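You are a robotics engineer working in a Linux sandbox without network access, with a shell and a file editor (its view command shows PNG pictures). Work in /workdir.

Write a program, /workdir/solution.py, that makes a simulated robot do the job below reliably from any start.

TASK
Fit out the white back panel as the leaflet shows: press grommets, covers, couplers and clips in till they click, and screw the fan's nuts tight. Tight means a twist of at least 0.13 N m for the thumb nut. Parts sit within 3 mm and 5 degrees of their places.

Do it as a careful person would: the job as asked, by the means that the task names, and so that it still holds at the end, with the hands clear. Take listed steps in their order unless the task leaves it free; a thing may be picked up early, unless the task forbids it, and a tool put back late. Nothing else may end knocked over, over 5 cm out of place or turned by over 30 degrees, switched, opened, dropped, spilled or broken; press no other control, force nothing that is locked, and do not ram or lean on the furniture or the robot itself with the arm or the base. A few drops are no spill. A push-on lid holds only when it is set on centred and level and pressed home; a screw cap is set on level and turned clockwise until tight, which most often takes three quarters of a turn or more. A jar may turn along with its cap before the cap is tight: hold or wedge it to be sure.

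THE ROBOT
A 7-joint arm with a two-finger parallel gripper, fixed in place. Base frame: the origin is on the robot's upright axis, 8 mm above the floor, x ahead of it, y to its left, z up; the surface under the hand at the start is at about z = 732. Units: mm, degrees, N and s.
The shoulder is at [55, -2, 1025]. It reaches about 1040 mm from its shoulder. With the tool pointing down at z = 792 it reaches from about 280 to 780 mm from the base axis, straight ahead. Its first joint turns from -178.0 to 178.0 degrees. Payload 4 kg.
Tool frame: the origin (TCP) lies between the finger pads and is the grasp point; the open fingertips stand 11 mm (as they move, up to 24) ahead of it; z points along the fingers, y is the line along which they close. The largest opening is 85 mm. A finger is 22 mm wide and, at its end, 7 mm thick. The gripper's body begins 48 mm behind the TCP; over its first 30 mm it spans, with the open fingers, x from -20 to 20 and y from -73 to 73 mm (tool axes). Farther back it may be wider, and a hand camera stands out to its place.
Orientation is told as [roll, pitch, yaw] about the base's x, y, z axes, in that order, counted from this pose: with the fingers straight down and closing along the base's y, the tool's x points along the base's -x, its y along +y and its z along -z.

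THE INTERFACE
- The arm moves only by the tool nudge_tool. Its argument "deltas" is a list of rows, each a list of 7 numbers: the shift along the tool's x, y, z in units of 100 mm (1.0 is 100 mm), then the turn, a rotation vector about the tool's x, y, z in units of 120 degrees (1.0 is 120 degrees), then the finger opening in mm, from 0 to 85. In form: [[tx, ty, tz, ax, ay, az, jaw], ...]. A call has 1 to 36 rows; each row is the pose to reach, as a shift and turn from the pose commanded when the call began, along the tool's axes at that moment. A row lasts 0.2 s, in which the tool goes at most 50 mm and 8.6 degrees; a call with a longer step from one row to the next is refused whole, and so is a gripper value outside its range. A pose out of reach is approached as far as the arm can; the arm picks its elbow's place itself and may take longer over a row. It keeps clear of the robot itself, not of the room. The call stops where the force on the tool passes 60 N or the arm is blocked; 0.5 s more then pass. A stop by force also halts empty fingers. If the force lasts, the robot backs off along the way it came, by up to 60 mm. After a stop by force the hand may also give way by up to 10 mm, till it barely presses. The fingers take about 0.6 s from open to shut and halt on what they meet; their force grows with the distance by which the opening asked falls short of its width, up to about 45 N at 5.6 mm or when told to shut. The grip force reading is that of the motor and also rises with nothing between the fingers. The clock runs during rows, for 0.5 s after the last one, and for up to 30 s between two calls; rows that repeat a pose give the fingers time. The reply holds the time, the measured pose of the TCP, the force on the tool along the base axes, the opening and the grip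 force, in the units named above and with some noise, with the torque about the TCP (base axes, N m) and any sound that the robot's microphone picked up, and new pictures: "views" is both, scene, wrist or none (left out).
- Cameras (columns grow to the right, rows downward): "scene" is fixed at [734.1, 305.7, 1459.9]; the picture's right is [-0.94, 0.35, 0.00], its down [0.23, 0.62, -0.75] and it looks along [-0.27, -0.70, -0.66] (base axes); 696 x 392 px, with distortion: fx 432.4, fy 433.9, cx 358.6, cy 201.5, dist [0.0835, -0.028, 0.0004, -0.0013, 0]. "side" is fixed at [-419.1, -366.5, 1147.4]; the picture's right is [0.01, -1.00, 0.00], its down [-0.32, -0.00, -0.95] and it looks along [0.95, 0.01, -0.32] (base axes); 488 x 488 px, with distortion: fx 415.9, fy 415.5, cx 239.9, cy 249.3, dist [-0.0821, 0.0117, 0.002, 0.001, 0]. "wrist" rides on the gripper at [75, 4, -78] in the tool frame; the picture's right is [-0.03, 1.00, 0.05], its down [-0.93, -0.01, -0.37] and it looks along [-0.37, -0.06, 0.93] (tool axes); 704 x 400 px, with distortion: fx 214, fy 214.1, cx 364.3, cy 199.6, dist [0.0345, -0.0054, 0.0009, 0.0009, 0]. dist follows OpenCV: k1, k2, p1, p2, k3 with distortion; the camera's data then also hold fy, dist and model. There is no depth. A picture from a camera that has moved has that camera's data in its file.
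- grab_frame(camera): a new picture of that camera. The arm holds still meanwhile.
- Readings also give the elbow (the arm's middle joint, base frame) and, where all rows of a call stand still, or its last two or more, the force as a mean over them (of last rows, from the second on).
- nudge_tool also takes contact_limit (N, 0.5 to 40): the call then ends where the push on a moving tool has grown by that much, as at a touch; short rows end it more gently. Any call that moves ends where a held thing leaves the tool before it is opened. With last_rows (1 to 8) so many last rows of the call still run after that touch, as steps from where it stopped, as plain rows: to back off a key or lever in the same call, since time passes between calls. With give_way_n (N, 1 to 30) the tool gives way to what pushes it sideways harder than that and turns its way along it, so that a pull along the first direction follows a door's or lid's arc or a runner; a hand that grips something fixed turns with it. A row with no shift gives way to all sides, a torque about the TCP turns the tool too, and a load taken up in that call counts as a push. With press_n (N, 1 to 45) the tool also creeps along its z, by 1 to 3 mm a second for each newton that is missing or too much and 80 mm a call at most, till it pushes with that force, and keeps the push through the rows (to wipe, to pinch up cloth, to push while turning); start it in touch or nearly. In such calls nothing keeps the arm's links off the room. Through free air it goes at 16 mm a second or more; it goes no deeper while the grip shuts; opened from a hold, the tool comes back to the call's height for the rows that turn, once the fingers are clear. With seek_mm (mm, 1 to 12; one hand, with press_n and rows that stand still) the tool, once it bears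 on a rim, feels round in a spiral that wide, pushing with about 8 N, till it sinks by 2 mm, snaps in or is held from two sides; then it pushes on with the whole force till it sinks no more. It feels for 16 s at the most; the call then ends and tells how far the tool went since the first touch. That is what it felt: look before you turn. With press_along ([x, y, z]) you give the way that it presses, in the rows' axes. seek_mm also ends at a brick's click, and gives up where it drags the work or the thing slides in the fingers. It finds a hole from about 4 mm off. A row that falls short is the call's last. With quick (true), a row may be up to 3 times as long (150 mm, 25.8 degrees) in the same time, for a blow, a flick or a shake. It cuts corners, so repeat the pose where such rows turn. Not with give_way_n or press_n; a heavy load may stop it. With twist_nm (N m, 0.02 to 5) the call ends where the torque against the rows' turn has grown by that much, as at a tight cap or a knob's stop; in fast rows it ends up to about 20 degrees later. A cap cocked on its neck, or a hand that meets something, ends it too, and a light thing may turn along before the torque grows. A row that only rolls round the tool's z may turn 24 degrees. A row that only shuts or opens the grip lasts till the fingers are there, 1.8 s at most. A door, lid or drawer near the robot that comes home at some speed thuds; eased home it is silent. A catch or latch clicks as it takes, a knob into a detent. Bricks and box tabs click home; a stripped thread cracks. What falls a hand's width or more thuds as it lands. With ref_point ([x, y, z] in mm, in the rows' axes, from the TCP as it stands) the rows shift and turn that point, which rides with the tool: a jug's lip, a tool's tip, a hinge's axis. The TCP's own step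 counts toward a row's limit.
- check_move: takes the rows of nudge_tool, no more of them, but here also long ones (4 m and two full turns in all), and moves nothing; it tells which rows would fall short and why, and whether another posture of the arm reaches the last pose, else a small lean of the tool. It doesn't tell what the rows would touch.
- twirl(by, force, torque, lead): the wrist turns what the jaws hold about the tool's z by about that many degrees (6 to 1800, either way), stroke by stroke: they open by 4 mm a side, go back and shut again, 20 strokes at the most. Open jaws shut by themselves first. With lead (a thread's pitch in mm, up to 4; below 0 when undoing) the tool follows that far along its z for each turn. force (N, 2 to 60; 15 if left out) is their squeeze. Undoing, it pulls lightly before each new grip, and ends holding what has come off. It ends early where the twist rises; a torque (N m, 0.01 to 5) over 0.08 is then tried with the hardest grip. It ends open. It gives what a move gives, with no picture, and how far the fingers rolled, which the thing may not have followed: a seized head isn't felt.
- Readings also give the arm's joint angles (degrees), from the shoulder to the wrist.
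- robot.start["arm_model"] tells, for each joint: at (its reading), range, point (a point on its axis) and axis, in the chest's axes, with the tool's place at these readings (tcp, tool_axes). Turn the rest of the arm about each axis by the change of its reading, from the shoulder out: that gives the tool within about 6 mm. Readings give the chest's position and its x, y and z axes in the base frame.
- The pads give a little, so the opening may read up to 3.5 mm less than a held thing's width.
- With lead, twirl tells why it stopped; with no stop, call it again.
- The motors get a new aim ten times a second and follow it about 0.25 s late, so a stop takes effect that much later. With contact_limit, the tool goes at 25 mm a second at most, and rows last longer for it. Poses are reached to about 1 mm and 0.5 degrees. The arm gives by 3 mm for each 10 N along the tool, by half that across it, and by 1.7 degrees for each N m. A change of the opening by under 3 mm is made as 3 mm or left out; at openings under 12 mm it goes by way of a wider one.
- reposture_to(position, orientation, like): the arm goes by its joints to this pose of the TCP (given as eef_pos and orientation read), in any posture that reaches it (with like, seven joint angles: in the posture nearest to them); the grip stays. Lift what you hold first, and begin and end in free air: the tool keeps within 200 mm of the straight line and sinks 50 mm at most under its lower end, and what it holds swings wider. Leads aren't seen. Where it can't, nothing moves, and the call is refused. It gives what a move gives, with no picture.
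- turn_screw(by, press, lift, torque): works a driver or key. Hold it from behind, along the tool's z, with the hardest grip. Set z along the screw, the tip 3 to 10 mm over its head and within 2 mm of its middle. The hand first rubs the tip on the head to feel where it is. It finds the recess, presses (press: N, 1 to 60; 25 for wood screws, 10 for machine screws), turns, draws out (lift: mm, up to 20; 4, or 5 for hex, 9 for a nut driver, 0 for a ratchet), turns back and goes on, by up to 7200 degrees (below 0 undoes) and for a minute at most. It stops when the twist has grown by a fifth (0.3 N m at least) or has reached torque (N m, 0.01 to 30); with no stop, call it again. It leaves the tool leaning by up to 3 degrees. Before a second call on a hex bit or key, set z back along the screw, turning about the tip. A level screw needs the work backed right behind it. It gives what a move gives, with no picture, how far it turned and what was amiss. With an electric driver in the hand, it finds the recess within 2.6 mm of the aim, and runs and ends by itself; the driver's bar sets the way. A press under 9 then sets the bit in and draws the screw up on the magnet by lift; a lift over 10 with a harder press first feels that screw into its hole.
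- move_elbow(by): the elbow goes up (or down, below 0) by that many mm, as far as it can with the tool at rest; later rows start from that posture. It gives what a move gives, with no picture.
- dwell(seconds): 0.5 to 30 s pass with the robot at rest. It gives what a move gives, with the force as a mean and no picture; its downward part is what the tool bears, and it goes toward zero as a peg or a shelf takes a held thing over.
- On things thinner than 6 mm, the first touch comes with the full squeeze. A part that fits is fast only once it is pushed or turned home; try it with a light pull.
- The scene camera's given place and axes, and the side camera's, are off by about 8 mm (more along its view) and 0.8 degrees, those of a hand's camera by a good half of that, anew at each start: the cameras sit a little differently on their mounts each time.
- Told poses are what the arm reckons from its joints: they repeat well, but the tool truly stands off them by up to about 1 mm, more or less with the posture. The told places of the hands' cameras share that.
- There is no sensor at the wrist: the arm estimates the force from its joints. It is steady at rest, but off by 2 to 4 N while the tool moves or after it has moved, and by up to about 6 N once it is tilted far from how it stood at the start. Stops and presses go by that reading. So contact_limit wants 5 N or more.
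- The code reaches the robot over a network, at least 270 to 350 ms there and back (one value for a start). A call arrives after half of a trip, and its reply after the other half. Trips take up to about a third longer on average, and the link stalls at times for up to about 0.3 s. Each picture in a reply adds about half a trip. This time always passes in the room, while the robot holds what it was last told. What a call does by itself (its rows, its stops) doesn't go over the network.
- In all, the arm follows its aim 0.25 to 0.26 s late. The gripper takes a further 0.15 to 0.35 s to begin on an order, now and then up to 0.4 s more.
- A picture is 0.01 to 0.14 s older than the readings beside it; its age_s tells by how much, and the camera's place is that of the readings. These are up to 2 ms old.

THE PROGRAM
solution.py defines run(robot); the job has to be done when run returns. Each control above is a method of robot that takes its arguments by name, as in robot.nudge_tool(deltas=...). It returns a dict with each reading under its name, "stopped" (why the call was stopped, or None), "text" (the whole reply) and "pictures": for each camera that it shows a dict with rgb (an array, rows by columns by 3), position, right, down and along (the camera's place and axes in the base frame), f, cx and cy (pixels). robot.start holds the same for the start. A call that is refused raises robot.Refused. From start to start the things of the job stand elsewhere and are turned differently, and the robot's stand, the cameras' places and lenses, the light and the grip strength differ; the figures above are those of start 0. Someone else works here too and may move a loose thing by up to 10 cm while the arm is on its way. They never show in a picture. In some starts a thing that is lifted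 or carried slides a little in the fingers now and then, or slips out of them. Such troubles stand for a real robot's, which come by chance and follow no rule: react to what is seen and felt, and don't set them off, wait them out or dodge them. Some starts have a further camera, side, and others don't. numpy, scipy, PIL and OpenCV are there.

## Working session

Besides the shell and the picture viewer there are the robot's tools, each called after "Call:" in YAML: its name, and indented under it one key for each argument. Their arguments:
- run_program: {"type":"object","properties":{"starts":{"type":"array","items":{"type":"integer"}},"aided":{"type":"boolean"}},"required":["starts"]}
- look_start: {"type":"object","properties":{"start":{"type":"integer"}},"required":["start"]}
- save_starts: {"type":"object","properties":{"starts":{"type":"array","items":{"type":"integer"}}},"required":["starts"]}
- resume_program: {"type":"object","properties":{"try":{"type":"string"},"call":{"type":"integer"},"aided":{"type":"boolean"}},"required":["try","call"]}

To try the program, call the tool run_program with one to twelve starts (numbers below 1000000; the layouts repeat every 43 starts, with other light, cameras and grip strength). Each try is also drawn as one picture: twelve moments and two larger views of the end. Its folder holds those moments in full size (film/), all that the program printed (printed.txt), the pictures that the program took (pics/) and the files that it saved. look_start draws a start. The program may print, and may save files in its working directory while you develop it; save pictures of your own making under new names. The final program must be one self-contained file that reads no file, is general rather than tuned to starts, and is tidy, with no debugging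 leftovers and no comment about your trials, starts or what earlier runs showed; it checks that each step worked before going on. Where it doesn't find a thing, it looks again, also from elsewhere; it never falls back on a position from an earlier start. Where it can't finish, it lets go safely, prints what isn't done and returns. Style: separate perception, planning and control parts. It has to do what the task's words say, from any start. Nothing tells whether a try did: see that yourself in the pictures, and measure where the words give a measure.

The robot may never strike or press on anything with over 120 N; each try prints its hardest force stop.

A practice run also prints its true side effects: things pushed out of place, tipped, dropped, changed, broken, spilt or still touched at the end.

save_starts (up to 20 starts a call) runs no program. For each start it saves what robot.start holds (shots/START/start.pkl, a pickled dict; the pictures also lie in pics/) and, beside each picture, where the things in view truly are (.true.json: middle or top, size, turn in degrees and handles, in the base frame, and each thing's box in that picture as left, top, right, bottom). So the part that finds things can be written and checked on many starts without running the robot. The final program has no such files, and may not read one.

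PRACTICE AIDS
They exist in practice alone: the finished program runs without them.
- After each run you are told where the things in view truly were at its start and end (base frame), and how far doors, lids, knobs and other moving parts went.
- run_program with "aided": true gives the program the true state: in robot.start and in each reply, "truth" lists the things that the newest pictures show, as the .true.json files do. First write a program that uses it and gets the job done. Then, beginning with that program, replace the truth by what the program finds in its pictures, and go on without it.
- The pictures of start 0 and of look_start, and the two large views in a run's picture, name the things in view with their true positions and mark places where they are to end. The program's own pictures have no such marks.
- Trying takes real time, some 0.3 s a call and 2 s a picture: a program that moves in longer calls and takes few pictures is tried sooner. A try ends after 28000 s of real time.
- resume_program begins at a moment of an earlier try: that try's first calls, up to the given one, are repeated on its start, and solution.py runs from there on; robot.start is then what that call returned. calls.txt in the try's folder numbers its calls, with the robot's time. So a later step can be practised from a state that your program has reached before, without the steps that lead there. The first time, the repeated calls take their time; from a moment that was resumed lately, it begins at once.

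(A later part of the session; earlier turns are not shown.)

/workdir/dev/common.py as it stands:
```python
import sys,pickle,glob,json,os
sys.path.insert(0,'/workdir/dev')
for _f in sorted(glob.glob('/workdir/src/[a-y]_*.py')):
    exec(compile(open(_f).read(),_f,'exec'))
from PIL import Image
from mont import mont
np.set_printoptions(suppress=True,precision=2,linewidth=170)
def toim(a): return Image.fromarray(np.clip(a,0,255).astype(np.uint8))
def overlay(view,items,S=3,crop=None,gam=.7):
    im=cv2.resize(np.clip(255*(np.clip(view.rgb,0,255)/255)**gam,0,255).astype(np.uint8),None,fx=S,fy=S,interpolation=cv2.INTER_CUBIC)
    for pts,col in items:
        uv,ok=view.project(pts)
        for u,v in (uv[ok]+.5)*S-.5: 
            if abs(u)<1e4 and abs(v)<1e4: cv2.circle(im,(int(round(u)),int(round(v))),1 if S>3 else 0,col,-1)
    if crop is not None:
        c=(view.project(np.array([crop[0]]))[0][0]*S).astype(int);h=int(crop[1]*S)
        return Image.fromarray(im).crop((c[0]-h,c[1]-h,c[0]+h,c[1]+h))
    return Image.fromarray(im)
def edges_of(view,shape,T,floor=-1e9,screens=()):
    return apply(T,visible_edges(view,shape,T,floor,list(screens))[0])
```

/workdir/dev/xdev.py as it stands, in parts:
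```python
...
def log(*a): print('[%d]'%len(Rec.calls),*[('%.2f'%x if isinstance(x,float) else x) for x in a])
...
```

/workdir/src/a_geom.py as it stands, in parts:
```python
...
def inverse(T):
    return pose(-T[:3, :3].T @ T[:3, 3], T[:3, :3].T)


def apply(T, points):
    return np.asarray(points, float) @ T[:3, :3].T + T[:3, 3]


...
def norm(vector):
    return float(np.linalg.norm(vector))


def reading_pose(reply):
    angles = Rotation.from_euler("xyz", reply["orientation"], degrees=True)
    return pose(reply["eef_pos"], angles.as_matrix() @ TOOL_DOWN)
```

```bash
cd /workdir && for s in 0 9 18 27 30 6 1 2; do echo "== $s"; grep -E "SETBACK|truth|HEARD|REFUSED|done False" runs/009_start$s/printed.txt | cut -c1-260; done; ls -la runs/009_start0 | head -20; du -sh runs
```

```text
== 0
[160] SETBACK video coupler no hold on it can be reached [-65.7, -42.3, 48.8, 89.9, 179.7] 29.50 chest axes: [[1.0, 0.0, 0.0], [0.0, 1.0, 0.0], [0.0, 0.0, 1.0]]
[168]    truth aerial coupler [-116.03  -42.66    2.07] -137.00 0
[168]    truth network coupler [-65.82 -41.94   0.07] -137.00 0
[168]    truth video coupler [-229.86  -94.7   -11.93] -137.00 0
[194] SETBACK clip 2 no hold on it can be reached [34.7, -47.2, 56.0, 89.8, 179.4] 23.00 chest axes: [[1.0, 0.0, 0.0], [0.0, 1.0, 0.0], [0.0, 0.0, 1.0]]
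[202]    truth cable clip [229.25 -95.11  -8.93] -137.00 0
[202]    truth cable clip [ 34.75 -46.16   3.07] -137.00 0
[202]    truth cable clip [339.6  -94.81  -8.93] -137.00 0
== 9
[48]   done False [-100.0, 28.0, 2.7, -150.0, 0.0] 0.62
[75] SETBACK large cover no hold on it can be reached [-20.8, 27.9, 44.5, 120.2, 179.5] 46.70 chest axes: [[1.0, 0.0, 0.0], [0.0, 1.0, 0.0], [0.0, 0.0, 1.0]]
[83]    truth large grommet cover [-327.63  -24.53  -10.65] -140.00 0
[83]    truth small grommet cover [-241.72  -24.87  -10.65] -140.00 0
[131] SETBACK network coupler no hold on it can be reached [-114.0, -43.6, 55.5, 104.8, 179.6] 30.40 chest axes: [[1.0, 0.0, 0.0], [0.0, 1.0, 0.0], [0.0, 0.0, 1.0]]
[139]    truth aerial coupler [-114.52  -42.92    2.35] -140.00 0
[139]    truth network coupler [-284.63  -94.61  -11.65] -140.00 0
[139]    truth video coupler [-228.55  -94.71  -11.65] -140.00 0
[139] SETBACK video coupler no hold on it can be reached [-178.7, -140.6, 87.3, 89.7, 179.9] 84.70 chest axes: [[1.0, 0.0, 0.0], [0.0, 1.0, 0.0], [0.0, 0.0, 1.0]]
[147]    truth aerial coupler [-114.52  -42.92    2.35] -140.00 0
[147]    truth network coupler [-284.63  -94.61  -11.65] -140.00 0
[147]    truth video coupler [-228.55  -94.71  -11.65] -140.00 0
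== 18
[80] SETBACK large cover the arm was stopped on its way: stopped in row 20: the held thing left the tool; the commanded pose is now the measured one [-99.3, 29.7, 49.0, 104.8, 179.8] 0.00 stopped in row 20: the held thing left the tool; the commanded pose is n
[88]    truth large grommet cover [-109.52   25.98   17.21] -125.00 0
[88]    truth small grommet cover [-242.06  -24.97   -9.79] -129.00 0
[128] SETBACK small cover it does not go in [-18.1, 20.8, 47.7, 91.8, 179.1] 33.80 chest axes: [[1.0, 0.0, 0.0], [0.0, 1.0, 0.0], [0.0, 0.0, 1.0]]
[136]    truth large grommet cover [-99.53  26.36  11.21] -39.00 0
[136]    truth small grommet cover [-10.92  -3.44   9.21] -130.00 3
[184] SETBACK video coupler no hold on it can be reached [-64.6, -42.2, 51.2, 89.9, 179.8] 29.60 chest axes: [[1.0, 0.0, 0.0], [0.0, 1.0, 0.0], [0.0, 0.0, 1.0]]
[192]    truth aerial coupler [-114.49  -42.47    3.21] -129.00 0
[192]    truth network coupler [-64.82 -43.35   0.21] -129.00 0
[192]    truth video coupler [-228.73  -95.31  -11.79] -129.00 0
[192] SETBACK clip 1 no hold on it can be reached [-125.8, -143.4, 87.7, 89.7, 179.9] 84.70 chest axes: [[1.0, 0.0, 0.0], [0.0, 1.0, 0.0], [0.0, 0.0, 1.0]]
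[200]    truth cable clip [229.8  -95.23  -8.79] -129.00 0
[200]    truth cable clip [285.25 -95.29  -8.79] -129.00 0
[200]    truth cable clip [340.06 -94.58  -8.79] -129.00 0
== 27
[71] SETBACK large cover no hold on it can be reached [-19.6, 28.4, 46.2, 119.8, 173.0] 47.60 chest axes: [[1.0, 0.0, 0.0], [0.0, 1.0, 0.0], [0.0, 0.0, 1.0]]
[79]    truth large grommet cover [-328.2   -24.8   -10.58] -122.00 0
[79]    truth small grommet cover [-242.44  -24.2   -10.58] -122.00 0
[127] SETBACK network coupler no hold on it can be reached [-114.6, -41.7, 55.7, 120.0, 179.7] 30.40 chest axes: [[1.0, 0.0, 0.0], [0.0, 1.0, 0.0], [0.0, 0.0, 1.0]]
[135]    truth aerial coupler [-115.34  -42.55    2.42] -123.00 0
[135]    truth network coupler [-285.53  -94.83  -11.58] -122.00 0
[135]    truth video coupler [-228.93  -94.79  -11.58] -122.00 0
[135] SETBACK video coupler no hold on it can be reached [-170.0, -137.3, 81.6, 90.2, 179.9] 85.20 chest axes: [[1.0, 0.0, 0.0], [0.0, 1.0, 0.0], [0.0, 0.0, 1.0]]
[143]    truth aerial coupler [-115.34  -42.55    2.42] -123.00 0
[143]    truth network coupler [-285.53  -94.83  -11.58] -122.00 0
[143]    truth video coupler [-228.93  -94.79  -11.58] -122.00 0
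== 30
[33] SETBACK large grommet the arm was stopped on its way: stopped in row 8: the held thing left the tool; the commanded pose is now the measured one [-253.6, 49.5, 43.0, 130.5, 173.1] 0.00 stopped in row 8: the held thing left the tool; the commanded pose is 
[41]    truth large grommet [-295.92   54.3    -2.2 ] -143.00 0
[41]    truth small grommet [-241.78   60.42  -13.2 ] -144.00 0
[94]   done False [-100.0, 28.0, 7.8, -165.0, 0.0] 0.13
[107] SETBACK small cover the arm was stopped on its way: stopped in row 20: the held thing left the tool; the commanded pose is now the measured one [-20.1, 28.7, 52.2, 105.0, 179.6] 0.00 stopped in row 20: the held thing left the tool; the commanded pose is 
[115]    truth large grommet cover [-98.86  28.58   0.8 ] -140.00 0
[115]    truth small grommet cover [-44.74  16.1   11.8 ] -164.00 33
[115] SETBACK network coupler no hold on it can be reached [-78.8, -69.3, 83.2, 90.0, 179.8] 84.80 chest axes: [[1.0, 0.0, 0.0], [0.0, 1.0, 0.0], [0.0, 0.0, 1.0]]
[123]    truth aerial coupler [-339.69  -94.73   -9.2 ] -144.00 0
[123]    truth network coupler [-284.7  -94.2  -12.2] -144.00 0
[123]    truth video coupler [-228.09  -94.86  -12.2 ] -144.00 0
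[123] SETBACK video coupler no hold on it can be reached [-138.1, -167.5, 83.5, 90.1, 179.9] 84.80 chest axes: [[1.0, 0.0, 0.0], [0.0, 1.0, 0.0], [0.0, 0.0, 1.0]]
[131]    truth aerial coupler [-339.69  -94.73   -9.2 ] -144.00 0
[131]    truth network coupler [-284.7  -94.2  -12.2] -144.00 0
[131]    truth video coupler [-228.09  -94.86  -12.2 ] -144.00 0
[157] SETBACK clip 2 no hold on it can be reached [35.2, -46.7, 53.5, 90.1, 179.8] 23.10 chest axes: [[1.0, 0.0, 0.0], [0.0, 1.0, 0.0], [0.0, 0.0, 1.0]]
[165]    truth cable clip [230.54 -95.67  -9.2 ] -144.00 0
[165]    truth cable clip [ 35.66 -46.73   2.8 ] -144.00 0
[165]    truth cable clip [340.75 -96.01  -9.2 ] -144.00 0
== 6
[117] SETBACK network coupler no hold on it can be reached [-115.8, -43.0, 55.5, 120.3, 179.7] 30.40 chest axes: [[1.0, 0.0, 0.0], [0.0, 1.0, 0.0], [0.0, 0.0, 1.0]]
[125]    truth aerial coupler [-115.07  -43.26    2.96] -147.00 0
[125]    truth network coupler [-284.72  -95.74  -12.04] -147.00 0
[125]    truth video coupler [-229.26  -95.08  -12.04] -147.00 0
[125] SETBACK video coupler no hold on it can be reached [-170.4, -142.7, 74.3, 90.0, 179.9] 85.20 chest axes: [[1.0, 0.0, 0.0], [0.0, 1.0, 0.0], [0.0, 0.0, 1.0]]
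[133]    truth aerial coupler [-115.07  -43.26    2.96] -147.00 0
[133]    truth network coupler [-284.72  -95.74  -12.04] -147.00 0
[133]    truth video coupler [-229.26  -95.08  -12.04] -147.00 0
== 1
[144] SETBACK network coupler no hold on it can be reached [-114.2, -44.5, 54.9, 119.8, 179.7] 30.40 chest axes: [[1.0, 0.0, 0.0], [0.0, 1.0, 0.0], [0.0, 0.0, 1.0]]
[152]    truth aerial coupler [-114.4   -44.03    2.26] -123.00 0
[152]    truth network coupler [-283.98  -95.9   -12.74] -122.00 0
[152]    truth video coupler [-228.22  -96.07  -12.74] -122.00 0
[152] SETBACK video coupler no hold on it can be reached [-179.7, -139.7, 80.4, 90.0, 179.8] 85.10 chest axes: [[1.0, 0.0, 0.0], [0.0, 1.0, 0.0], [0.0, 0.0, 1.0]]
[160]    truth aerial coupler [-114.4   -44.03    2.26] -123.00 0
[160]    truth network coupler [-283.98  -95.9   -12.74] -122.00 0
[160]    truth video coupler [-228.22  -96.07  -12.74] -122.00 0
[160] SETBACK clip 1 no hold on it can be reached [-245.3, -235.4, 80.1, 90.0, 179.9] 85.10 chest axes: [[1.0, 0.0, 0.0], [0.0, 1.0, 0.0], [0.0, 0.0, 1.0]]
[168]    truth cable clip [230.96 -93.84  -9.74] -122.00 0
[168]    truth cable clip [285.88 -94.55  -9.74] -122.00 0
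[168]    truth cable clip [341.1  -93.87  -9.74] -122.00 0
== 2
[71] SETBACK large cover no hold on it can be reached [-20.0, 28.3, 46.9, 119.6, 179.9] 47.60 chest axes: [[1.0, 0.0, 0.0], [0.0, 1.0, 0.0], [0.0, 0.0, 1.0]]
[79]    truth large grommet cover [-328.16  -24.65  -10.99] -142.00 0
[79]    truth small grommet cover [-241.94  -24.85  -10.99] -142.00 0
[126] SETBACK network coupler no hold on it can be reached [-114.8, -42.6, 53.6, 119.6, 179.8] 30.40 chest axes: [[1.0, 0.0, 0.0], [0.0, 1.0, 0.0], [0.0, 0.0, 1.0]]
[134]    truth aerial coupler [-114.47  -42.12    2.01] -143.00 0
[134]    truth network coupler [-284.8   -94.17  -11.99] -142.00 0
[134]    truth video coupler [-229.2   -94.53  -11.99] -142.00 0
[134] SETBACK video coupler no hold on it can be reached [-175.7, -141.6, 79.9, 89.9, 179.8] 85.30 chest axes: [[1.0, 0.0, 0.0], [0.0, 1.0, 0.0], [0.0, 0.0, 1.0]]
[142]    truth aerial coupler [-114.47  -42.12    2.01] -143.00 0
[142]    truth network coupler [-284.8   -94.17  -11.99] -142.00 0
[142]    truth video coupler [-229.2   -94.53  -11.99] -142.00 0
total 57984
drwxr-xr-x  4 agent agent     4096 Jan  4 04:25 .
drwxr-xr-x 14 agent agent     4096 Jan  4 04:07 ..
-rw-r--r--  1 agent agent     6995 Jan  1  1970 calls.txt
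drwxr-xr-x  2 agent agent     4096 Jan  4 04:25 film
-rw-r--r--  1 agent agent  1668605 Jan  1  1970 film.png
drwxr-xr-x  2 agent agent     4096 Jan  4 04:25 pics
-rw-r--r--  1 agent agent     8767 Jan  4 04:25 printed.txt
-rw-r--r--  1 agent agent 57611388 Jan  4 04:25 rec.pkl
-rw-r--r--  1 agent agent    52859 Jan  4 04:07 solution.py
802M	runs
```

```bash
cd /workdir && head -75 runs/009_start30/printed.txt | cut -c1-220
```

```text
[12] calib 5 [1.07 1.64 3.49] [ 0.02  0.35 -0.25] [ 382.41 -522.53  760.2 ] [   0.11    0.04 -143.68] 0.07 [227.3 228. ]
[16] survey 1 large grommet []
[16] survey 1 small grommet []
[16] survey 1 large cover []
[16] survey 1 small cover []
[16] survey 1 aerial coupler []
[16] survey 1 network coupler [(0.6, [298.0, 80.6, -11.7, -5.0, 0.0])]
[16] survey 1 video coupler [(0.69, [303.9, 68.0, -12.0, 85.0, 0.0]), (0.66, [326.4, 56.9, -12.2, 85.4, 0.0]), (0.61, [312.6, 83.4, -11.7, 175.2, 0.0]), (0.6, [327.6, 74.7, -11.0, 85.9, 0.0])]
[16] survey 1 clip [(0.86, [285.0, -95.6, -12.2, -0.2, 0.0]), (0.83, [302.2, 63.6, -11.7, 175.1, 0.0]), (0.8, [340.1, -95.5, -12.1, -179.8, 0.0]), (0.79, [229.8, -95.7, -12.1, -1.3, 0.0]), (0.75, [318.9, 70.6, -11.5, 175
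[16] survey 1 fan [(0.84, [240.5, 68.4, -12.1, 1.8, 0.0]), (0.7, [311.4, 67.5, -17.9, 85.3, 0.0])]
[16] survey 1 guard [(1.0, [311.4, 67.6, -12.3, 85.3, 0.0])]
[16] survey 1 nut [(0.87, [233.0, -16.8, -11.7, 0.0, 0.0]), (0.87, [302.8, -3.7, -11.8, 0.0, 0.0])]
[20] survey 0 large grommet [(0.83, [-328.0, 60.4, -12.1, 0.0, 0.0])]
[20] survey 0 small grommet [(0.88, [-241.8, 60.4, -12.0, 0.0, 0.0])]
[20] survey 0 large cover [(0.87, [-328.0, -24.8, -11.9, 0.0, 0.0])]
[20] survey 0 small cover [(0.83, [-241.9, -24.7, -11.9, 0.0, 0.0])]
[20] survey 0 aerial coupler []
[24] pick large grommet [-327.6, 60.4, -11.9, -135.0, 0.0] 0.81 roll 23 lean 7 [-44.1, 74.2, -49.9, 36.7, 47.3, 74.1, 7.9]
[31]   shut 46.40 [-0.51  0.06  0.24]
[33] SETBACK large grommet the arm was stopped on its way: stopped in row 8: the held thing left the tool; the commanded pose is now the measured one [-253.6, 49.5, 43.0, 130.5, 173.1] 0.00 stopped in row 8: the held thi
[41]    truth large grommet [-295.92   54.3    -2.2 ] -143.00 0
[41]    truth small grommet [-241.78   60.42  -13.2 ] -144.00 0
[45] pick small grommet [-241.9, 60.5, -11.8, -120.0, 0.0] 0.94 roll 44 lean 0 [-48.5, 75.8, -52.4, 32.5, 50.5, 83.8, 29.4]
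[52]   shut 38.00 [ 0.61  0.33 -0.22]
[55]   inhand 0.75 [-0.03 -0.13 -1.78] [ 0.05 -0.7   0.  ]
[55]   panel 1.00 [-0.04  0.11  0.04] [ 0.04 -0.07  0.04]
[58]   trim [ 0.16  0.02 -0.14]
[59]   touch h=2.2 [ 0.26 -0.58] [-1.5  0.2 -0.4]
[60]   press 20 [-5.82  6.06 17.36] None None
[61]   press 32 [-9.23 10.64 30.34] snap None
[66]   done True [-20.0, 28.0, -0.2, -150.0, 0.0] 0.57
[71] pick large cover [-327.8, -24.5, -11.7, -165.0, 0.0] 0.91 roll -10 lean 0 [-32.6, 60.6, -10.6, 54.3, 10.1, 65.9, -15.3]
[78]   shut 43.60 [-0.56  0.29  0.36]
[81]   inhand 0.80 [-0.   -0.32  0.65] [-0.09 -0.04 -0.  ]
[81]   panel 1.00 [-0.14 -0.61  0.05] [-0.04 -0.08  0.03]
[85]   trim [-0.65 -0.86  0.51]
[86]   touch h=-1.0 [0.55 0.14] [-0.6 -1.4 -3.1]
[87]   press 20 [-4.37  1.84 14.63] None None
[88]   press 32 [-5.9   4.51 30.44] None None
[89]   press 45 [-9.37  8.08 43.34] None None
[94]   done False [-100.0, 28.0, 7.8, -165.0, 0.0] 0.13
[98] pick small cover [-242.0, -24.8, -11.7, -165.0, 0.0] 0.89 roll -3 lean 0 [-39.5, 55.8, -8.3, 64.6, 8.0, 60.2, -7.9]
[105]   shut 33.50 [-0.32  0.39  0.4 ]
[107] SETBACK small cover the arm was stopped on its way: stopped in row 20: the held thing left the tool; the commanded pose is now the measured one [-20.1, 28.7, 52.2, 105.0, 179.6] 0.00 stopped in row 20: the held thi
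[115]    truth large grommet cover [-98.86  28.58   0.8 ] -140.00 0
[115]    truth small grommet cover [-44.74  16.1   11.8 ] -164.00 33
[115] SETBACK network coupler no hold on it can be reached [-78.8, -69.3, 83.2, 90.0, 179.8] 84.80 chest axes: [[1.0, 0.0, 0.0], [0.0, 1.0, 0.0], [0.0, 0.0, 1.0]]
[123]    truth aerial coupler [-339.69  -94.73   -9.2 ] -144.00 0
[123]    truth network coupler [-284.7  -94.2  -12.2] -144.00 0
[123]    truth video coupler [-228.09  -94.86  -12.2 ] -144.00 0
[123] SETBACK video coupler no hold on it can be reached [-138.1, -167.5, 83.5, 90.1, 179.9] 84.80 chest axes: [[1.0, 0.0, 0.0], [0.0, 1.0, 0.0], [0.0, 0.0, 1.0]]
[131]    truth aerial coupler [-339.69  -94.73   -9.2 ] -144.00 0
[131]    truth network coupler [-284.7  -94.2  -12.2] -144.00 0
[131]    truth video coupler [-228.09  -94.86  -12.2 ] -144.00 0
[135] pick clip 1 [285.0, -95.8, -12.5, 180.0, 0.0] 0.83 roll 33 lean 0 [-89.9, 54.8, -6.8, 65.3, 6.4, 60.2, 29.1]
[142]   shut 14.00 [ 0.15  0.16 -0.43]
[145]   inhand 0.83 [-0.01  0.28 -0.85] [ 0.04 -0.08 -0.  ]
[145]   panel 0.93 [-0.12 -0.22  0.19] [-0.04 -0.13  0.01]
[149]   trim [-0.6  -0.61 -0.22]
[150]   touch h=1.2 [ 0.1  -0.11] [-2.5 -1.1 -0.8]
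[151]   press 20 [-5.95  5.34 17.78] None None
[152]   press 32 [-8.28 10.54 30.81] snap None
[157]   done True [35.0, -47.0, -0.3, 180.0, 0.0] 0.85
[157] SETBACK clip 2 no hold on it can be reached [35.2, -46.7, 53.5, 90.1, 179.8] 23.10 chest axes: [[1.0, 0.0, 0.0], [0.0, 1.0, 0.0], [0.0, 0.0, 1.0]]
[165]    truth cable clip [230.54 -95.67  -9.2 ] -144.00 0
[165]    truth cable clip [ 35.66 -46.73   2.8 ] -144.00 0
[165]    truth cable clip [340.75 -96.01  -9.2 ] -144.00 0
[169] pick clip 3 [340.1, -95.8, -12.5, 180.0, 0.0] 0.85 roll 37 lean 0 [-92.9, 59.1, -5.3, 55.1, 4.9, 66.0, 34.8]
[174]   shut 14.00 [ 1.29 -0.31 -0.36]
[177]   inhand 0.75 [-0.02 -0.36 -0.68] [-0.08 -0.14  0.  ]
[177]   panel 1.00 [ 0.3  -0.55  0.17] [-0.01 -0.1  -0.01]
[178]   trim [-0.08 -0.08 -0.15]
[179]   touch h=1.2 [0.12 0.12] [-1.2 -0.3  2.3]
[180]   press 20 [-3.69  5.6  18.09] None None
[181]   press 32 [-6.24 10.75 30.77] snap None
```

```bash
cd /workdir
grep -A34 "pick large cover" runs/009_start18/printed.txt | cut -c1-200; sed -n 70,100p runs/009_start18/calls.txt; grep -B1 -A10 "pick large grommet" runs/009_start9/printed.txt | cut -c1-200
```

```text
[73] pick large cover [-327.8, -25.6, -12.0, -165.0, 0.0] 0.88 roll -7 lean 0 [-15.9, 58.1, 3.9, 56.5, -3.5, 65.6, -4.5]
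[78]   shut 43.70 [-0.65 -0.05  0.44]
[80] SETBACK large cover the arm was stopped on its way: stopped in row 20: the held thing left the tool; the commanded pose is now the measured one [-99.3, 29.7, 49.0, 104.8, 179.8] 0.00 stopped in r
[88]    truth large grommet cover [-109.52   25.98   17.21] -125.00 0
[88]    truth small grommet cover [-242.06  -24.97   -9.79] -129.00 0
[92] pick small cover [-241.9, -25.3, -11.9, 180.0, 0.0] 0.88 roll -14 lean 0 [-22.0, 54.2, 6.6, 65.0, -6.2, 61.0, -10.5]
[99]   shut 33.80 [ 0.05 -0.02  0.25]
[102]   inhand 0.33 [0.07 0.42 5.45] [-0.02  0.53 -0.  ]
[102]   panel 0.99 [-0.6  -0.28  0.03] [-0.02 -0.05 -0.01]
[106]   trim [ 0.06 -0.08 -0.22]
[107]   touch h=7.4 [ 0.36 -0.38] [0.5 0.1 1.4]
[108]   seek h=8.2 [-0.94  6.02] [-1.02 -1.54  8.37]
[111]   inhand 0.32 [ 0.06 -0.02  5.5 ] [ 0.36  0.32 -0.  ]
[111]   panel 0.96 [0.34 0.6  0.17] [-0.02 -0.05 -0.02]
[115]   trim [-0.35  0.44 -0.47]
[116]   touch h=6.5 [-0.15  0.34] [1.2 0.6 0.8]
[117]   seek h=6.9 [0.85 2.04] [-1.38 -1.06  8.26]
[120]   inhand 0.34 [0.08 0.24 4.75] [ 0.86  0.24 -0.01]
[120]   panel 0.99 [ 0.31 -0.1   0.02] [-0.   -0.08 -0.01]
[124]   trim [-0.67 -0.09 -0.32]
[125]   touch h=6.5 [-0.37  0.71] [0.5 0.1 1.9]
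[126]   seek h=8.4 [-7.37  3.51] [1.53 0.28 8.57]
[128] SETBACK small cover it does not go in [-18.1, 20.8, 47.7, 91.8, 179.1] 33.80 chest axes: [[1.0, 0.0, 0.0], [0.0, 1.0, 0.0], [0.0, 0.0, 1.0]]
[136]    truth large grommet cover [-99.53  26.36  11.21] -39.00 0
[136]    truth small grommet cover [-10.92  -3.44   9.21] -130.00 3
[140] pick aerial coupler [-339.4, -95.6, -13.0, -165.0, 0.0] 0.65 roll -10 lean 0 [-12.4, 49.8, 3.0, 73.5, -2.7, 56.9, -8.5]
[147]   shut 21.70 [-0.15  0.12  0.26]
[150]   inhand 0.67 [-0.    0.29 -0.35] [ 0.56 -1.38 -0.  ]
[150]   panel 1.00 [-0.41  0.62  0.05] [-0.11 -0.02  0.01]
[154]   trim [ 0.46 -0.22 -0.08]
[155]   touch h=0.5 [-0.24  0.28] [0.9 0.4 1.8]
[156]   press 20 [-4.73  4.09 17.64] snap None
[160]   done True [-115.0, -43.0, 0.8, -165.0, 0.0] 0.68
[164] pick network coupler [-284.9, -95.4, -12.1, 180.0, 0.0] 0.88 roll -20 lean 0 [-15.0, 47.8, 7.1, 79.2, -6.2, 53.5, -15.9]
[171]   shut 20.90 [-0.72 -0.42  0.16]
70 172.8 s nudge_tool
71 173.1 s grab_frame
72 175.4 s nudge_tool
73 175.7 s grab_frame
74 177.8 s nudge_tool
75 179.7 s nudge_tool
76 181.6 s nudge_tool
77 184.3 s nudge_tool
78 186.7 s nudge_tool
79 188.3 s nudge_tool
80 193.2 s nudge_tool
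81 195.5 s nudge_tool
82 197.3 s nudge_tool
83 199.3 s nudge_tool
84 199.7 s grab_frame
85 202.2 s nudge_tool
86 202.5 s grab_frame
87 205.2 s nudge_tool
88 205.5 s grab_frame
89 209.0 s nudge_tool
90 209.4 s grab_frame
91 211.7 s nudge_tool
92 212.0 s grab_frame
93 214.1 s nudge_tool
94 216.0 s nudge_tool
95 217.8 s nudge_tool
96 219.7 s nudge_tool
97 221.6 s nudge_tool
98 224.5 s nudge_tool
99 226.9 s nudge_tool
100 228.6 s nudge_tool
[20] survey 0 aerial coupler [(0.75, [-340.1, -94.9, -12.6, -0.0, 0.0]), (0.66, [-241.7, 60.2, -11.6, -0.0, 0.0])]
[24] pick large grommet [-327.8, 60.0, -12.0, -135.0, 0.0] 0.93 roll 26 lean 7 [-44.9, 71.4, -45.8, 43.0, 42.7, 70.4, 10.6]
[31]   shut 46.40 [-0.13  0.2   0.81]
[34]   inhand 0.93 [-0.04  0.01  0.37] [ 0.45 -0.75  0.05]
[34]   panel 1.00 [-0.21 -0.07 -0.01] [-0.05  0.04  0.01]
[37]   trim [-0.16  0.13  0.62]
[38]   touch h=7.4 [0.34 0.03] [0.6 0.7 0.2]
[39]   seek h=1.0 [-1.16  0.13] [0.71 2.01 6.42]
[41]   press 20 [-2.83  6.14 17.45] None None
[42]   press 32 [-6.52 10.17 30.04] None None
[43]   press 45 [-9.92 12.22 43.16] None None
[48]   done False [-100.0, 28.0, 2.7, -150.0, 0.0] 0.62
```

```bash
cd /workdir && for s in 0 9 18 27 30 6 1 2; do echo "== $s"; grep -E "inhand" runs/009_start$s/printed.txt | awk '{$1="";$2=""; print}' | tr -s ' ' | cut -c1-34 | paste -sd'|' ; done; grep -h -E "survey . (network|video|aerial|large cover)" runs/009_start*/printed.txt | grep -v "\[\]" | cut -c1-150
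```

```text
== 0
 0.89 [ 0.31 0.21 -1.51] [ 0.01 -0| 0.77 [-0.06 0.12 0.49] [-0.24 -0.| 0.85 [-0. 0.23 0.1 ] [-0.14 0.85 | 0.93 [-0. 0.07 -0.05] [ 0.22 0.79| 0.61 [-0.03 0.52 -1.07] [-0.08 -1| 0.85 [-0. 0.04 -0.48] [-0.3 1.31 | 0.69 [ 0.01 -0.26 -0.03] [-0.15 1| 0.64 [-0.03 0.51 -0.84] [-0.22 1.| 0.87 [ 0.07 -0.36 -0.51] [ 0.33 -| 0.96 [ 0.1 0.26 -0.98] [-0.2 -0.5| 0.94 [ 0. -0.07 -0.02] [ 1.06 -0.| 0.84 [-0.01 0.16 -0.34] [ 0.34 0.
== 9
 0.93 [-0.04 0.01 0.37] [ 0.45 -0.| 0.87 [-0.02 0.23 -0.06] [ 0.2 -0.| 0.93 [ 0.01 -0.13 0.03] [0.18 0.4| 0.67 [-0.02 0.3 -0.61] [ 1.04 -1.| 0.88 [-0.02 0.22 -0.61] [-0.04 1.| 0.90 [-0.04 0.51 -0.54] [-0.96 0.| 0.90 [ 0.02 -0.26 0.26] [-0.14 1.| 0.93 [ 0.05 0.37 -0.39] [0.05 0.0| 0.92 [-0.56 0.33 1.16] [ 0.39 -1.| 0.94 [-0.01 0.12 0.05] [-0.21 -0.| 0.95 [ 0.01 0.23 -0.27] [-0.86 -0
== 18
 0.77 [-0.03 0.25 0.25] [-0.05 -0.| 0.82 [0. 0.01 0.16] [ 0.2 -0.62 0| 0.33 [0.07 0.42 5.45] [-0.02 0.53| 0.32 [ 0.06 -0.02 5.5 ] [ 0.36 0.| 0.34 [0.08 0.24 4.75] [ 0.86 0.24| 0.67 [-0. 0.29 -0.35] [ 0.56 -1.3| 0.91 [-0. 0.23 -0.32] [-0.16 1.31| 0.67 [ 0. -0.13 0.24] [-0.64 1.33| 0.77 [-0. 0.55 -0.06] [-0.61 1.58| 0.82 [ 0.31 0.4 -1.5 ] [-0.07 0.2| 0.87 [-0.17 0.09 0.54] [-0.43 -0.| 0.94 [0. 0.45 0.6 ] [1.16 0.01 0.| 0.96 [ 0.04 0.3 -0.39] [0.16 0.33
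== 27
 0.90 [-0.21 -0.36 0.54] [-0.11 -0| 0.90 [ 0.05 -0.09 -0.56] [ 0.19 -| 0.95 [0.01 0.08 0.38] [0.09 0.28 | 0.75 [-0.01 -0.13 -0.57] [ 0.65 -| 0.84 [ 0.01 0.28 -0.69] [-0.15 0.| 0.97 [-0. -0.06 0.24] [ 0.03 0.62| 0.94 [-0.03 -0.56 -0.28] [ 0.15 0| 0.89 [-0. 0.05 -0.31] [-0.03 0.12| 0.93 [-0. 0.03 -0.5 ] [ 0.09 -0.5| 0.93 [ 0. 0.27 -0.72] [-0. -0.27 | 0.96 [-0.02 -0.02 0.18] [0.2 0.32
== 30
 0.75 [-0.03 -0.13 -1.78] [ 0.05 -| 0.80 [-0. -0.32 0.65] [-0.09 -0.0| 0.83 [-0.01 0.28 -0.85] [ 0.04 -0| 0.75 [-0.02 -0.36 -0.68] [-0.08 -| 0.88 [ 0.14 -0.04 -0.66] [ 0.07 -| 0.92 [-0.4 -0.16 1.9 ] [ 0.68 -2.| 0.97 [-0. 0.04 -0.17] [-0.15 -0.4| 0.95 [-0. -0.17 0.09] [ 0.41 -0.1
== 6
 0.82 [-0. -0.06 0.11] [0.15 0.15 | 0.79 [ 0.01 0.26 -0.36] [ 0.11 -0| 0.90 [ 0.01 0.11 -0.01] [-0.01 0.| 0.77 [-0.01 -0.06 -0.13] [ 0.38 -| 0.66 [-0.08 -1.1 -0.62] [-0.05 0.| 0.93 [-0.01 -0.15 -0.17] [-0.13 0| 0.94 [-0.05 -0.59 -0.39] [ 0.8 0.| 0.95 [-0. -0.08 0.02] [ 0.07 -0.1| 0.83 [-0.17 0.29 0.99] [ 0.06 -0.| 0.97 [0.02 0.18 0.59] [-0.13 -0.1| 0.84 [0.03 0.46 0.28] [-0.09 0.09
== 1
 0.74 [ 0.01 -0.1 0.39] [-0.13 -0.| 0.70 [0. 0.03 0.26] [-0.06 0.11 0| 0.86 [0. 0.03 0.42] [-0.11 0.97 0| 0.93 [ 0.02 -0.27 0.12] [0.05 1.3| 0.65 [-0.02 0.25 -0.67] [-0.44 -1| 0.78 [-0.01 0.15 -0.3 ] [-0.25 0.| 0.68 [-0.05 0.8 -0.48] [-0.24 1.9| 0.77 [ 0.01 -0.14 0.11] [ 0.18 -0| 0.98 [ 0.01 -0.21 0.13] [-0.26 -0| 0.96 [-0. -0.08 -0.49] [ 1.11 -0.| 0.85 [ 0. -0.17 -0.5 ] [ 0.87 -0.
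== 2
 0.87 [-0. 0.18 -0.13] [-0.03 -0.1| 0.82 [0. 0.17 0.26] [ 0.06 -0.44 | 0.88 [-0.01 0.26 -0.69] [ 0.01 0.| 0.72 [-0.01 0.35 -0.31] [-0.35 -1| 0.87 [ 0.01 -0.37 -0.16] [-0.38 0| 0.89 [-0. 0.41 0.02] [ 0.05 0.53 | 0.86 [-0.01 0.54 0.08] [-0.51 0.9| 0.86 [-0.08 0.6 0.34] [-0.09 -0.0| 0.99 [-0.01 0.37 -0.2 ] [-0.22 -0| 0.96 [-0. 0.32 -0.22] [ 0.03 -0.3| 0.87 [-0.01 0.23 -0.32] [ 0.2 -0.
[16] survey 1 video coupler [(0.72, [347.7, 49.4, -12.0, 97.2, 0.0])]
[20] survey 0 large cover [(0.89, [-327.9, -24.7, -11.8, 0.0, 0.0])]
[20] survey 0 aerial coupler [(0.64, [-340.1, -94.9, -12.8, 0.0, 0.0])]
[20] survey 0 network coupler [(0.99, [-285.0, -94.6, -12.1, -0.4, 0.0]), (0.63, [-231.8, -96.8, -11.3, 92.4, 0.0])]
[16] survey 1 network coupler [(0.73, [307.7, 40.9, -11.2, -0.6, 0.0])]
[16] survey 1 video coupler [(0.77, [312.8, 36.1, -12.6, -0.7, 0.0])]
[20] survey 0 large cover [(0.8, [-327.5, -26.3, -12.1, 0.0, 0.0])]
[20] survey 0 aerial coupler [(0.65, [-340.0, -96.3, -12.9, 0.0, 0.0])]
[16] survey 1 video coupler [(0.74, [317.1, 37.7, -12.4, 17.0, 0.0])]
[20] survey 0 large cover [(0.76, [-327.8, -25.3, -11.6, 0.0, 0.0])]
[20] survey 0 aerial coupler [(0.67, [-339.5, -95.4, -12.4, 0.0, 0.0])]
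[20] survey 0 network coupler [(0.98, [-284.9, -94.9, -11.9, -0.2, 0.0])]
[16] survey 1 large cover [(0.65, [253.4, 70.0, -10.3, -0.0, 0.0])]
[16] survey 1 network coupler [(0.65, [318.6, -36.3, -13.0, 174.7, 0.0])]
[16] survey 1 video coupler [(0.7, [323.9, -32.6, -10.9, 175.8, 0.0]), (0.61, [339.5, -43.5, -13.1, 85.7, 0.0])]
[20] survey 0 aerial coupler [(0.78, [-340.3, -94.0, -11.6, -0.0, 0.0])]
[16] survey 1 large cover [(0.64, [242.2, 44.4, -11.1, 0.0, 0.0])]
[16] survey 1 network coupler [(0.68, [300.5, 11.4, -12.3, 93.3, 0.0]), (0.66, [324.8, 12.5, -12.1, 92.4, 0.0])]
[16] survey 1 video coupler [(0.75, [313.3, -0.7, -11.1, 2.3, 0.0]), (0.66, [304.8, -19.2, -13.3, 2.1, 0.0])]
[20] survey 0 aerial coupler [(0.77, [-340.2, -94.4, -11.7, 0.0, 0.0])]
[16] survey 1 network coupler [(0.6, [298.0, 80.6, -11.7, -5.0, 0.0])]
[16] survey 1 video coupler [(0.69, [303.9, 68.0, -12.0, 85.0, 0.0]), (0.66, [326.4, 56.9, -12.2, 85.4, 0.0]), (0.61, [312.6, 83.4, -11.7, 175.2, 0.0]
[20] survey 0 large cover [(0.87, [-328.0, -24.8, -11.9, 0.0, 0.0])]
[16] survey 1 network coupler [(0.75, [322.1, 69.0, -12.0, 176.1, 0.0]), (0.64, [267.6, 51.0, -12.4, 6.5, 0.0])]
[16] survey 1 video coupler [(0.68, [334.7, 62.1, -12.0, 86.9, 0.0]), (0.62, [318.4, 56.3, -11.3, 176.2, 0.0])]
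[20] survey 0 large cover [(0.9, [-328.0, -25.3, -11.6, -0.0, 0.0])]
[20] survey 0 aerial coupler [(0.78, [-340.3, -94.5, -11.4, -0.0, 0.0]), (0.62, [-242.0, 59.8, -11.2, -0.0, 0.0])]
[16] survey 1 large cover [(0.65, [251.2, 64.3, -11.1, -0.0, 0.0])]
[16] survey 1 network coupler [(0.74, [347.2, 65.2, -11.3, -1.8, 0.0])]
[16] survey 1 video coupler [(0.68, [348.2, 68.2, -11.7, 88.3, 0.0])]
[20] survey 0 aerial coupler [(0.75, [-340.1, -94.9, -12.6, -0.0, 0.0]), (0.66, [-241.7, 60.2, -11.6, -0.0, 0.0])]
```

```bash
cd /workdir && ls runs/009_start18/pics | head -70 | paste -sd' '; cat dev/mont.py; cat > dev/rec.py <<'E'
from common import *
def load(run):
    return pickle.load(open('/workdir/runs/%s/rec.pkl'%run,'rb'))
def pics(run,nums,cols=2,out='/workdir/dev/a.png',gam=.7):
    start,calls=load(run); ims=[]
    for n in nums:
        p=calls[n-1][2]['pictures']; p=list(p.values())[0]
        im=toim(255*(p['rgb'][...,:3]/255.)**gam); ims.append(im)
    w,h=ims[0].size; rows=-(-len(ims)//cols); M=Image.new('RGB',(w*cols,h*rows))
    for i,im in enumerate(ims): M.paste(im,(i%cols*w,i//cols*h))
    M.save(out)
if __name__=='__main__':
    pics(sys.argv[1],[int(x) for x in sys.argv[2:]])
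E
python3 dev/rec.py 009_start18 84 90 102 111 132 136
```

```text
000_scene.json 000_scene.png 000_side.json 000_side.png 000_wrist.json 000_wrist.png 003_wrist.json 003_wrist.png 005_wrist.json 005_wrist.png 008_wrist.json 008_wrist.png 010_wrist.json 010_wrist.png 013_wrist.json 013_wrist.png 015_wrist.json 015_wrist.png 018_wrist.json 018_wrist.png 020_wrist.json 020_wrist.png 023_wrist.json 023_wrist.png 025_wrist.json 025_wrist.png 028_wrist.json 028_wrist.png 030_wrist.json 030_wrist.png 044_wrist.json 044_wrist.png 063_wrist.json 063_wrist.png 065_wrist.json 065_wrist.png 068_wrist.json 068_wrist.png 078_wrist.json 078_wrist.png 089_wrist.json 089_wrist.png 091_wrist.json 091_wrist.png 094_wrist.json 094_wrist.png 107_wrist.json 107_wrist.png 109_wrist.json 109_wrist.png 111_wrist.json 111_wrist.png 114_wrist.json 114_wrist.png 116_wrist.json 116_wrist.png 128_wrist.json 128_wrist.png 138_wrist.json 138_wrist.png 149_wrist.json 149_wrist.png 162_wrist.json 162_wrist.png 164_wrist.json 164_wrist.png 166_wrist.json 166_wrist.png 169_wrist.json 169_wrist.png
import sys
from PIL import Image
def mont(ims,cols,out,scale=1):
    w,h=ims[0].size; w=int(w*scale);h=int(h*scale)
    W=Image.new('RGB',(w*cols,h*((len(ims)+cols-1)//cols)))
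    for i,m in enumerate(ims): W.paste(m.resize((w,h),Image.LANCZOS),(w*(i%cols),h*(i//cols)))
    W.save(out)
if __name__=='__main__':
    mont([Image.open(f) for f in sys.argv[4:]],int(sys.argv[2]),sys.argv[1],float(sys.argv[3]))
```

View /workdir/dev/a.png

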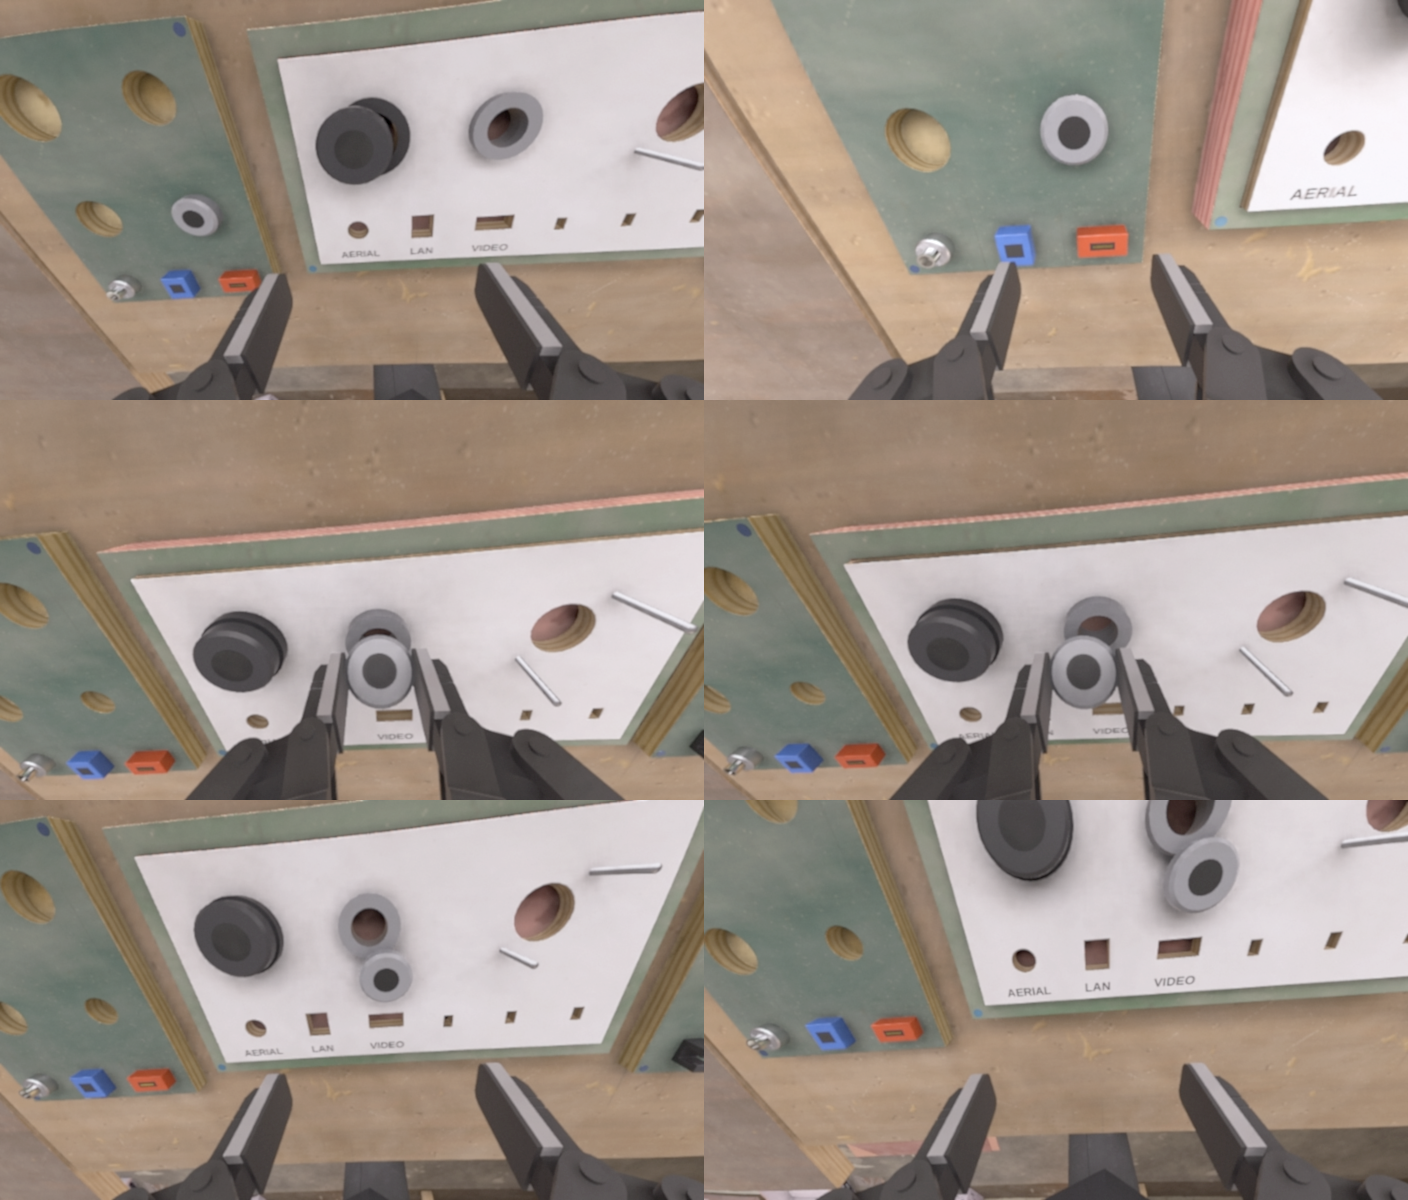

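```bash
cd /workdir && cat > dev/t10.py <<'E'
from rec import *
for s in (0,9,18,27,30,6,1,2):
    start,calls=load('009_start%d'%s); last=start; out=[]
    for n,(name,k,r) in enumerate(calls,1):
        if isinstance(r,str): continue
        if 'eef_pos' in r: last=r; jaw=k['deltas'][-1][6] if 'deltas' in k else None
        if name=='grab_frame' and jaw==0:
            T=reading_pose(last)
            t=min(r['truth'],key=lambda t:norm(np.array(t['centre'])-T[:3,3]))
            out.append('%d %s %s t%d'%(n,t['name'][:11],np.round(apply(inverse(T),t['centre'])+0.01,0).astype(int).tolist(),t['tilt']))
    print(s,' | '.join(out))
print(t)
E
python3 dev/t10.py
```

```text
0 34 large gromm [-5, -1, 25] t0 | 59 small gromm [-3, 0, 29] t0 | 79 large gromm [0, 0, 23] t0 | 104 small gromm [0, 0, 23] t0 | 127 aerial coup [0, 0, 23] t0 | 150 network cou [0, 0, 25] t0 | 182 cable clip [0, 0, 23] t0 | 214 cable clip [0, -1, 23] t0 | 237 cooling fan [1, 0, 19] t0 | 259 fan guard [0, 0, 19] t0 | 279 thumb nut [0, 0, 22] t0 | 303 thumb nut [0, -1, 22] t0
9 34 large gromm [-3, 0, 26] t0 | 63 small gromm [0, 0, 27] t0 | 97 small gromm [0, 0, 24] t0 | 119 aerial coup [0, 0, 23] t0 | 160 cable clip [0, 0, 22] t0 | 184 cable clip [-1, 0, 22] t0 | 208 cable clip [0, 1, 23] t0 | 234 cooling fan [0, 0, 19] t0 | 254 fan guard [-1, 1, 23] t0 | 275 thumb nut [0, -1, 21] t0 | 297 thumb nut [-2, -1, 22] t0 | 306 thumb nut [-1, 3, 55] t0
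18 34 large gromm [-4, 0, 25] t0 | 60 small gromm [-1, 0, 26] t0 | 102 small gromm [-4, 0, 21] t42 | 111 small gromm [-4, 0, 22] t39 | 120 small gromm [-4, 0, 22] t37 | 150 aerial coup [0, 0, 22] t0 | 174 network cou [-1, 0, 25] t0 | 214 cable clip [0, 0, 23] t0 | 240 cable clip [0, 0, 23] t0 | 263 cooling fan [0, 0, 19] t0 | 284 fan guard [0, 1, 22] t0 | 307 thumb nut [0, 1, 22] t0 | 332 thumb nut [-2, 0, 23] t0 | 341 thumb nut [-3, -1, 56] t0
27 34 large gromm [-7, 0, 27] t0 | 59 small gromm [-3, 0, 27] t0 | 93 small gromm [0, 0, 24] t0 | 115 aerial coup [0, 0, 24] t0 | 157 cable clip [1, 0, 21] t0 | 180 cable clip [0, 1, 21] t0 | 203 cable clip [1, 0, 22] t0 | 228 cooling fan [0, 0, 16] t0 | 250 fan guard [1, 0, 17] t0 | 269 thumb nut [1, 0, 21] t0 | 295 thumb nut [-3, 0, 24] t0
30 55 small gromm [0, 0, 25] t0 | 81 large gromm [-1, 0, 24] t0 | 145 cable clip [0, 0, 22] t0 | 177 cable clip [1, 0, 23] t0 | 200 cooling fan [0, 1, 20] t0 | 222 fan guard [0, 0, 23] t4 | 243 thumb nut [0, 0, 22] t0 | 268 thumb nut [1, 1, 23] t0
6 31 large gromm [0, 0, 25] t0 | 57 small gromm [0, 0, 26] t0 | 83 large gromm [0, 0, 23] t0 | 105 aerial coup [0, 0, 23] t0 | 147 cable clip [0, 0, 22] t0 | 172 cable clip [0, 1, 23] t0 | 198 cable clip [0, 0, 22] t0 | 219 cooling fan [0, 0, 17] t0 | 242 fan guard [0, 0, 21] t0 | 261 thumb nut [0, 0, 22] t0 | 289 thumb nut [1, 0, 23] t0
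1 34 large gromm [0, 0, 24] t0 | 58 small gromm [0, 0, 27] t0 | 81 large gromm [-1, 0, 23] t0 | 107 small gromm [-1, 0, 25] t0 | 133 aerial coup [0, 1, 23] t0 | 182 cable clip [0, 0, 23] t0 | 204 cable clip [0, 0, 22] t0 | 226 cooling fan [2, 1, 17] t0 | 246 fan guard [-1, 0, 18] t0 | 265 thumb nut [-1, 0, 23] t0 | 291 thumb nut [0, 0, 23] t0
2 34 large gromm [1, 0, 24] t0 | 61 small gromm [-1, 1, 27] t0 | 93 small gromm [-1, 0, 24] t0 | 116 aerial coup [1, 1, 22] t0 | 155 cable clip [0, 0, 23] t0 | 178 cable clip [1, 1, 23] t0 | 201 cable clip [1, 0, 23] t0 | 222 cooling fan [1, 1, 21] t0 | 244 fan guard [0, 0, 18] t0 | 260 thumb nut [0, 0, 22] t0 | 285 thumb nut [-1, 0, 23] t0
{'name': 'thumb nut', 'centre': [364.0, -514.0, 824.0], 'size': [18.0, 18.0, 13.0], 'yaw': 17.0, 'tilt': 0, 'foot_top_z': [817.0, 830.0]}
```

```bash
cd /workdir && cat > dev/t11.py <<'E'
from rec import *
for s in (0,9,18,27,30,6,1,2):
    start,calls=load('009_start%d'%s); known=[(t['name'],np.array(t['centre'])) for t in start['truth']]; last=start; out=[]
    for n,(name,k,r) in enumerate(calls,1):
        if isinstance(r,str): continue
        if 'eef_pos' in r: last=r
        for t in r.get('truth',[]) if name=='grab_frame' else []:
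            c=np.array(t['centre'])
            if not any(nm==t['name'] and norm(c-p)<2.1 for nm,p in known):
                d=norm((c-last['eef_pos'])[:2])
                if d>35: out.append('%d %s %s d%d'%(n,t['name'],c.astype(int).tolist(),d))
                known.append((t['name'],c))
    print(s,' | '.join(out))
print(start['arm_model'])
E
python3 dev/t11.py; ls runs/009_start18/film
```

```text
0 2 leaflet [755, -500, 864] d279 | 14 drawer side [143, -760, 767] d223 | 14 drawer side [106, -795, 767] d273 | 115 edging roll [981, 97, 741] d395 | 170 edge pull [-23, -709, 754] d304
9 2 leaflet [467, -724, 863] d236 | 14 drawer side [-3, -853, 766] d225 | 14 drawer side [-42, -885, 766] d275 | 18 edging roll [887, -76, 740] d386
18 2 leaflet [674, -678, 876] d307 | 14 drawer side [169, -854, 778] d221 | 14 drawer side [137, -893, 778] d271 | 18 edging roll [882, 94, 752] d395 | 22 black handle [1028, -62, 753] d395 | 84 large grommet cover [576, -394, 788] d49 | 102 large grommet cover [572, -403, 782] d79 | 111 large grommet cover [571, -401, 782] d71 | 202 edge pull [-3, -825, 765] d304
27 2 leaflet [769, -525, 873] d326 | 14 drawer side [316, -742, 776] d266
30 2 leaflet [452, -814, 865] d320 | 14 drawer side [-66, -851, 767] d269 | 18 edging roll [918, -186, 741] d353 | 24 black handle [969, -241, 742] d317 | 37 large grommet [653, -391, 758] d67 | 111 small grommet cover [428, -509, 772] d43 | 254 small grommet cover [429, -507, 772] d111 | 279 small grommet cover [429, -506, 769] d155
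6 2 leaflet [482, -668, 874] d296 | 14 drawer side [-62, -702, 776] d214 | 14 drawer side [-105, -730, 776] d265 | 18 edging roll [903, -24, 751] d395 | 135 edge pull [-217, -622, 764] d304
1 2 leaflet [765, -243, 865] d307 | 14 drawer side [184, -663, 767] d276 | 20 edging roll [849, 335, 742] d380 | 170 edge pull [37, -612, 755] d305
2 2 leaflet [542, -684, 880] d320 | 14 drawer side [21, -725, 782] d220 | 14 drawer side [-19, -756, 782] d271 | 18 black handle [991, -121, 757] d374 | 20 edging roll [943, 22, 756] d406 | 166 edge pull [-140, -658, 769] d250
{'at': [-83.44, 7.43, 0.29, 92.0, -0.03, 80.56, -96.24], 'range': [[-175.0, 175.0], [-126.0, 126.0], [-175.0, 175.0], [2.0, 145.0], [-175.0, 175.0], [-117.0, 117.0], [-175.0, 175.0]], 'point': [[60.0, 0.0, -128.4], [54.7, -0.6, 0.0], [51.4, -28.4, 208.6], [60.9, -54.7, 417.2], [89.6, -258.4, 383.1], [101.2, -362.3, 365.7], [101.4, -362.3, 198.2]], 'axis': [[0.0, 0.0, 1.0], [0.9935, 0.1142, 0.0], [-0.0148, 0.1285, -0.9916], [0.994, 0.1092, -0.0007], [-0.1076, 0.9806, 0.1639], [0.994, 0.1091, -0.0001], [0.0001, 0.0001, 1.0]], 'slides': [False, False, False, False, False, False, False], 'tcp': [101.3, -362.3, 56.2], 'tool_axes': [[-1.0, -0.0004, 0.0001], [-0.0004, 1.0, -0.0001], [-0.0001, -0.0001, -1.0]]}
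00_0s.png
01_28s.png
02_77s.png
03_103s.png
04_133s.png
05_209s.png
06_275s.png
07_407s.png
08_505s.png
09_624s.png
10_988s.png
11_1047s.png
```

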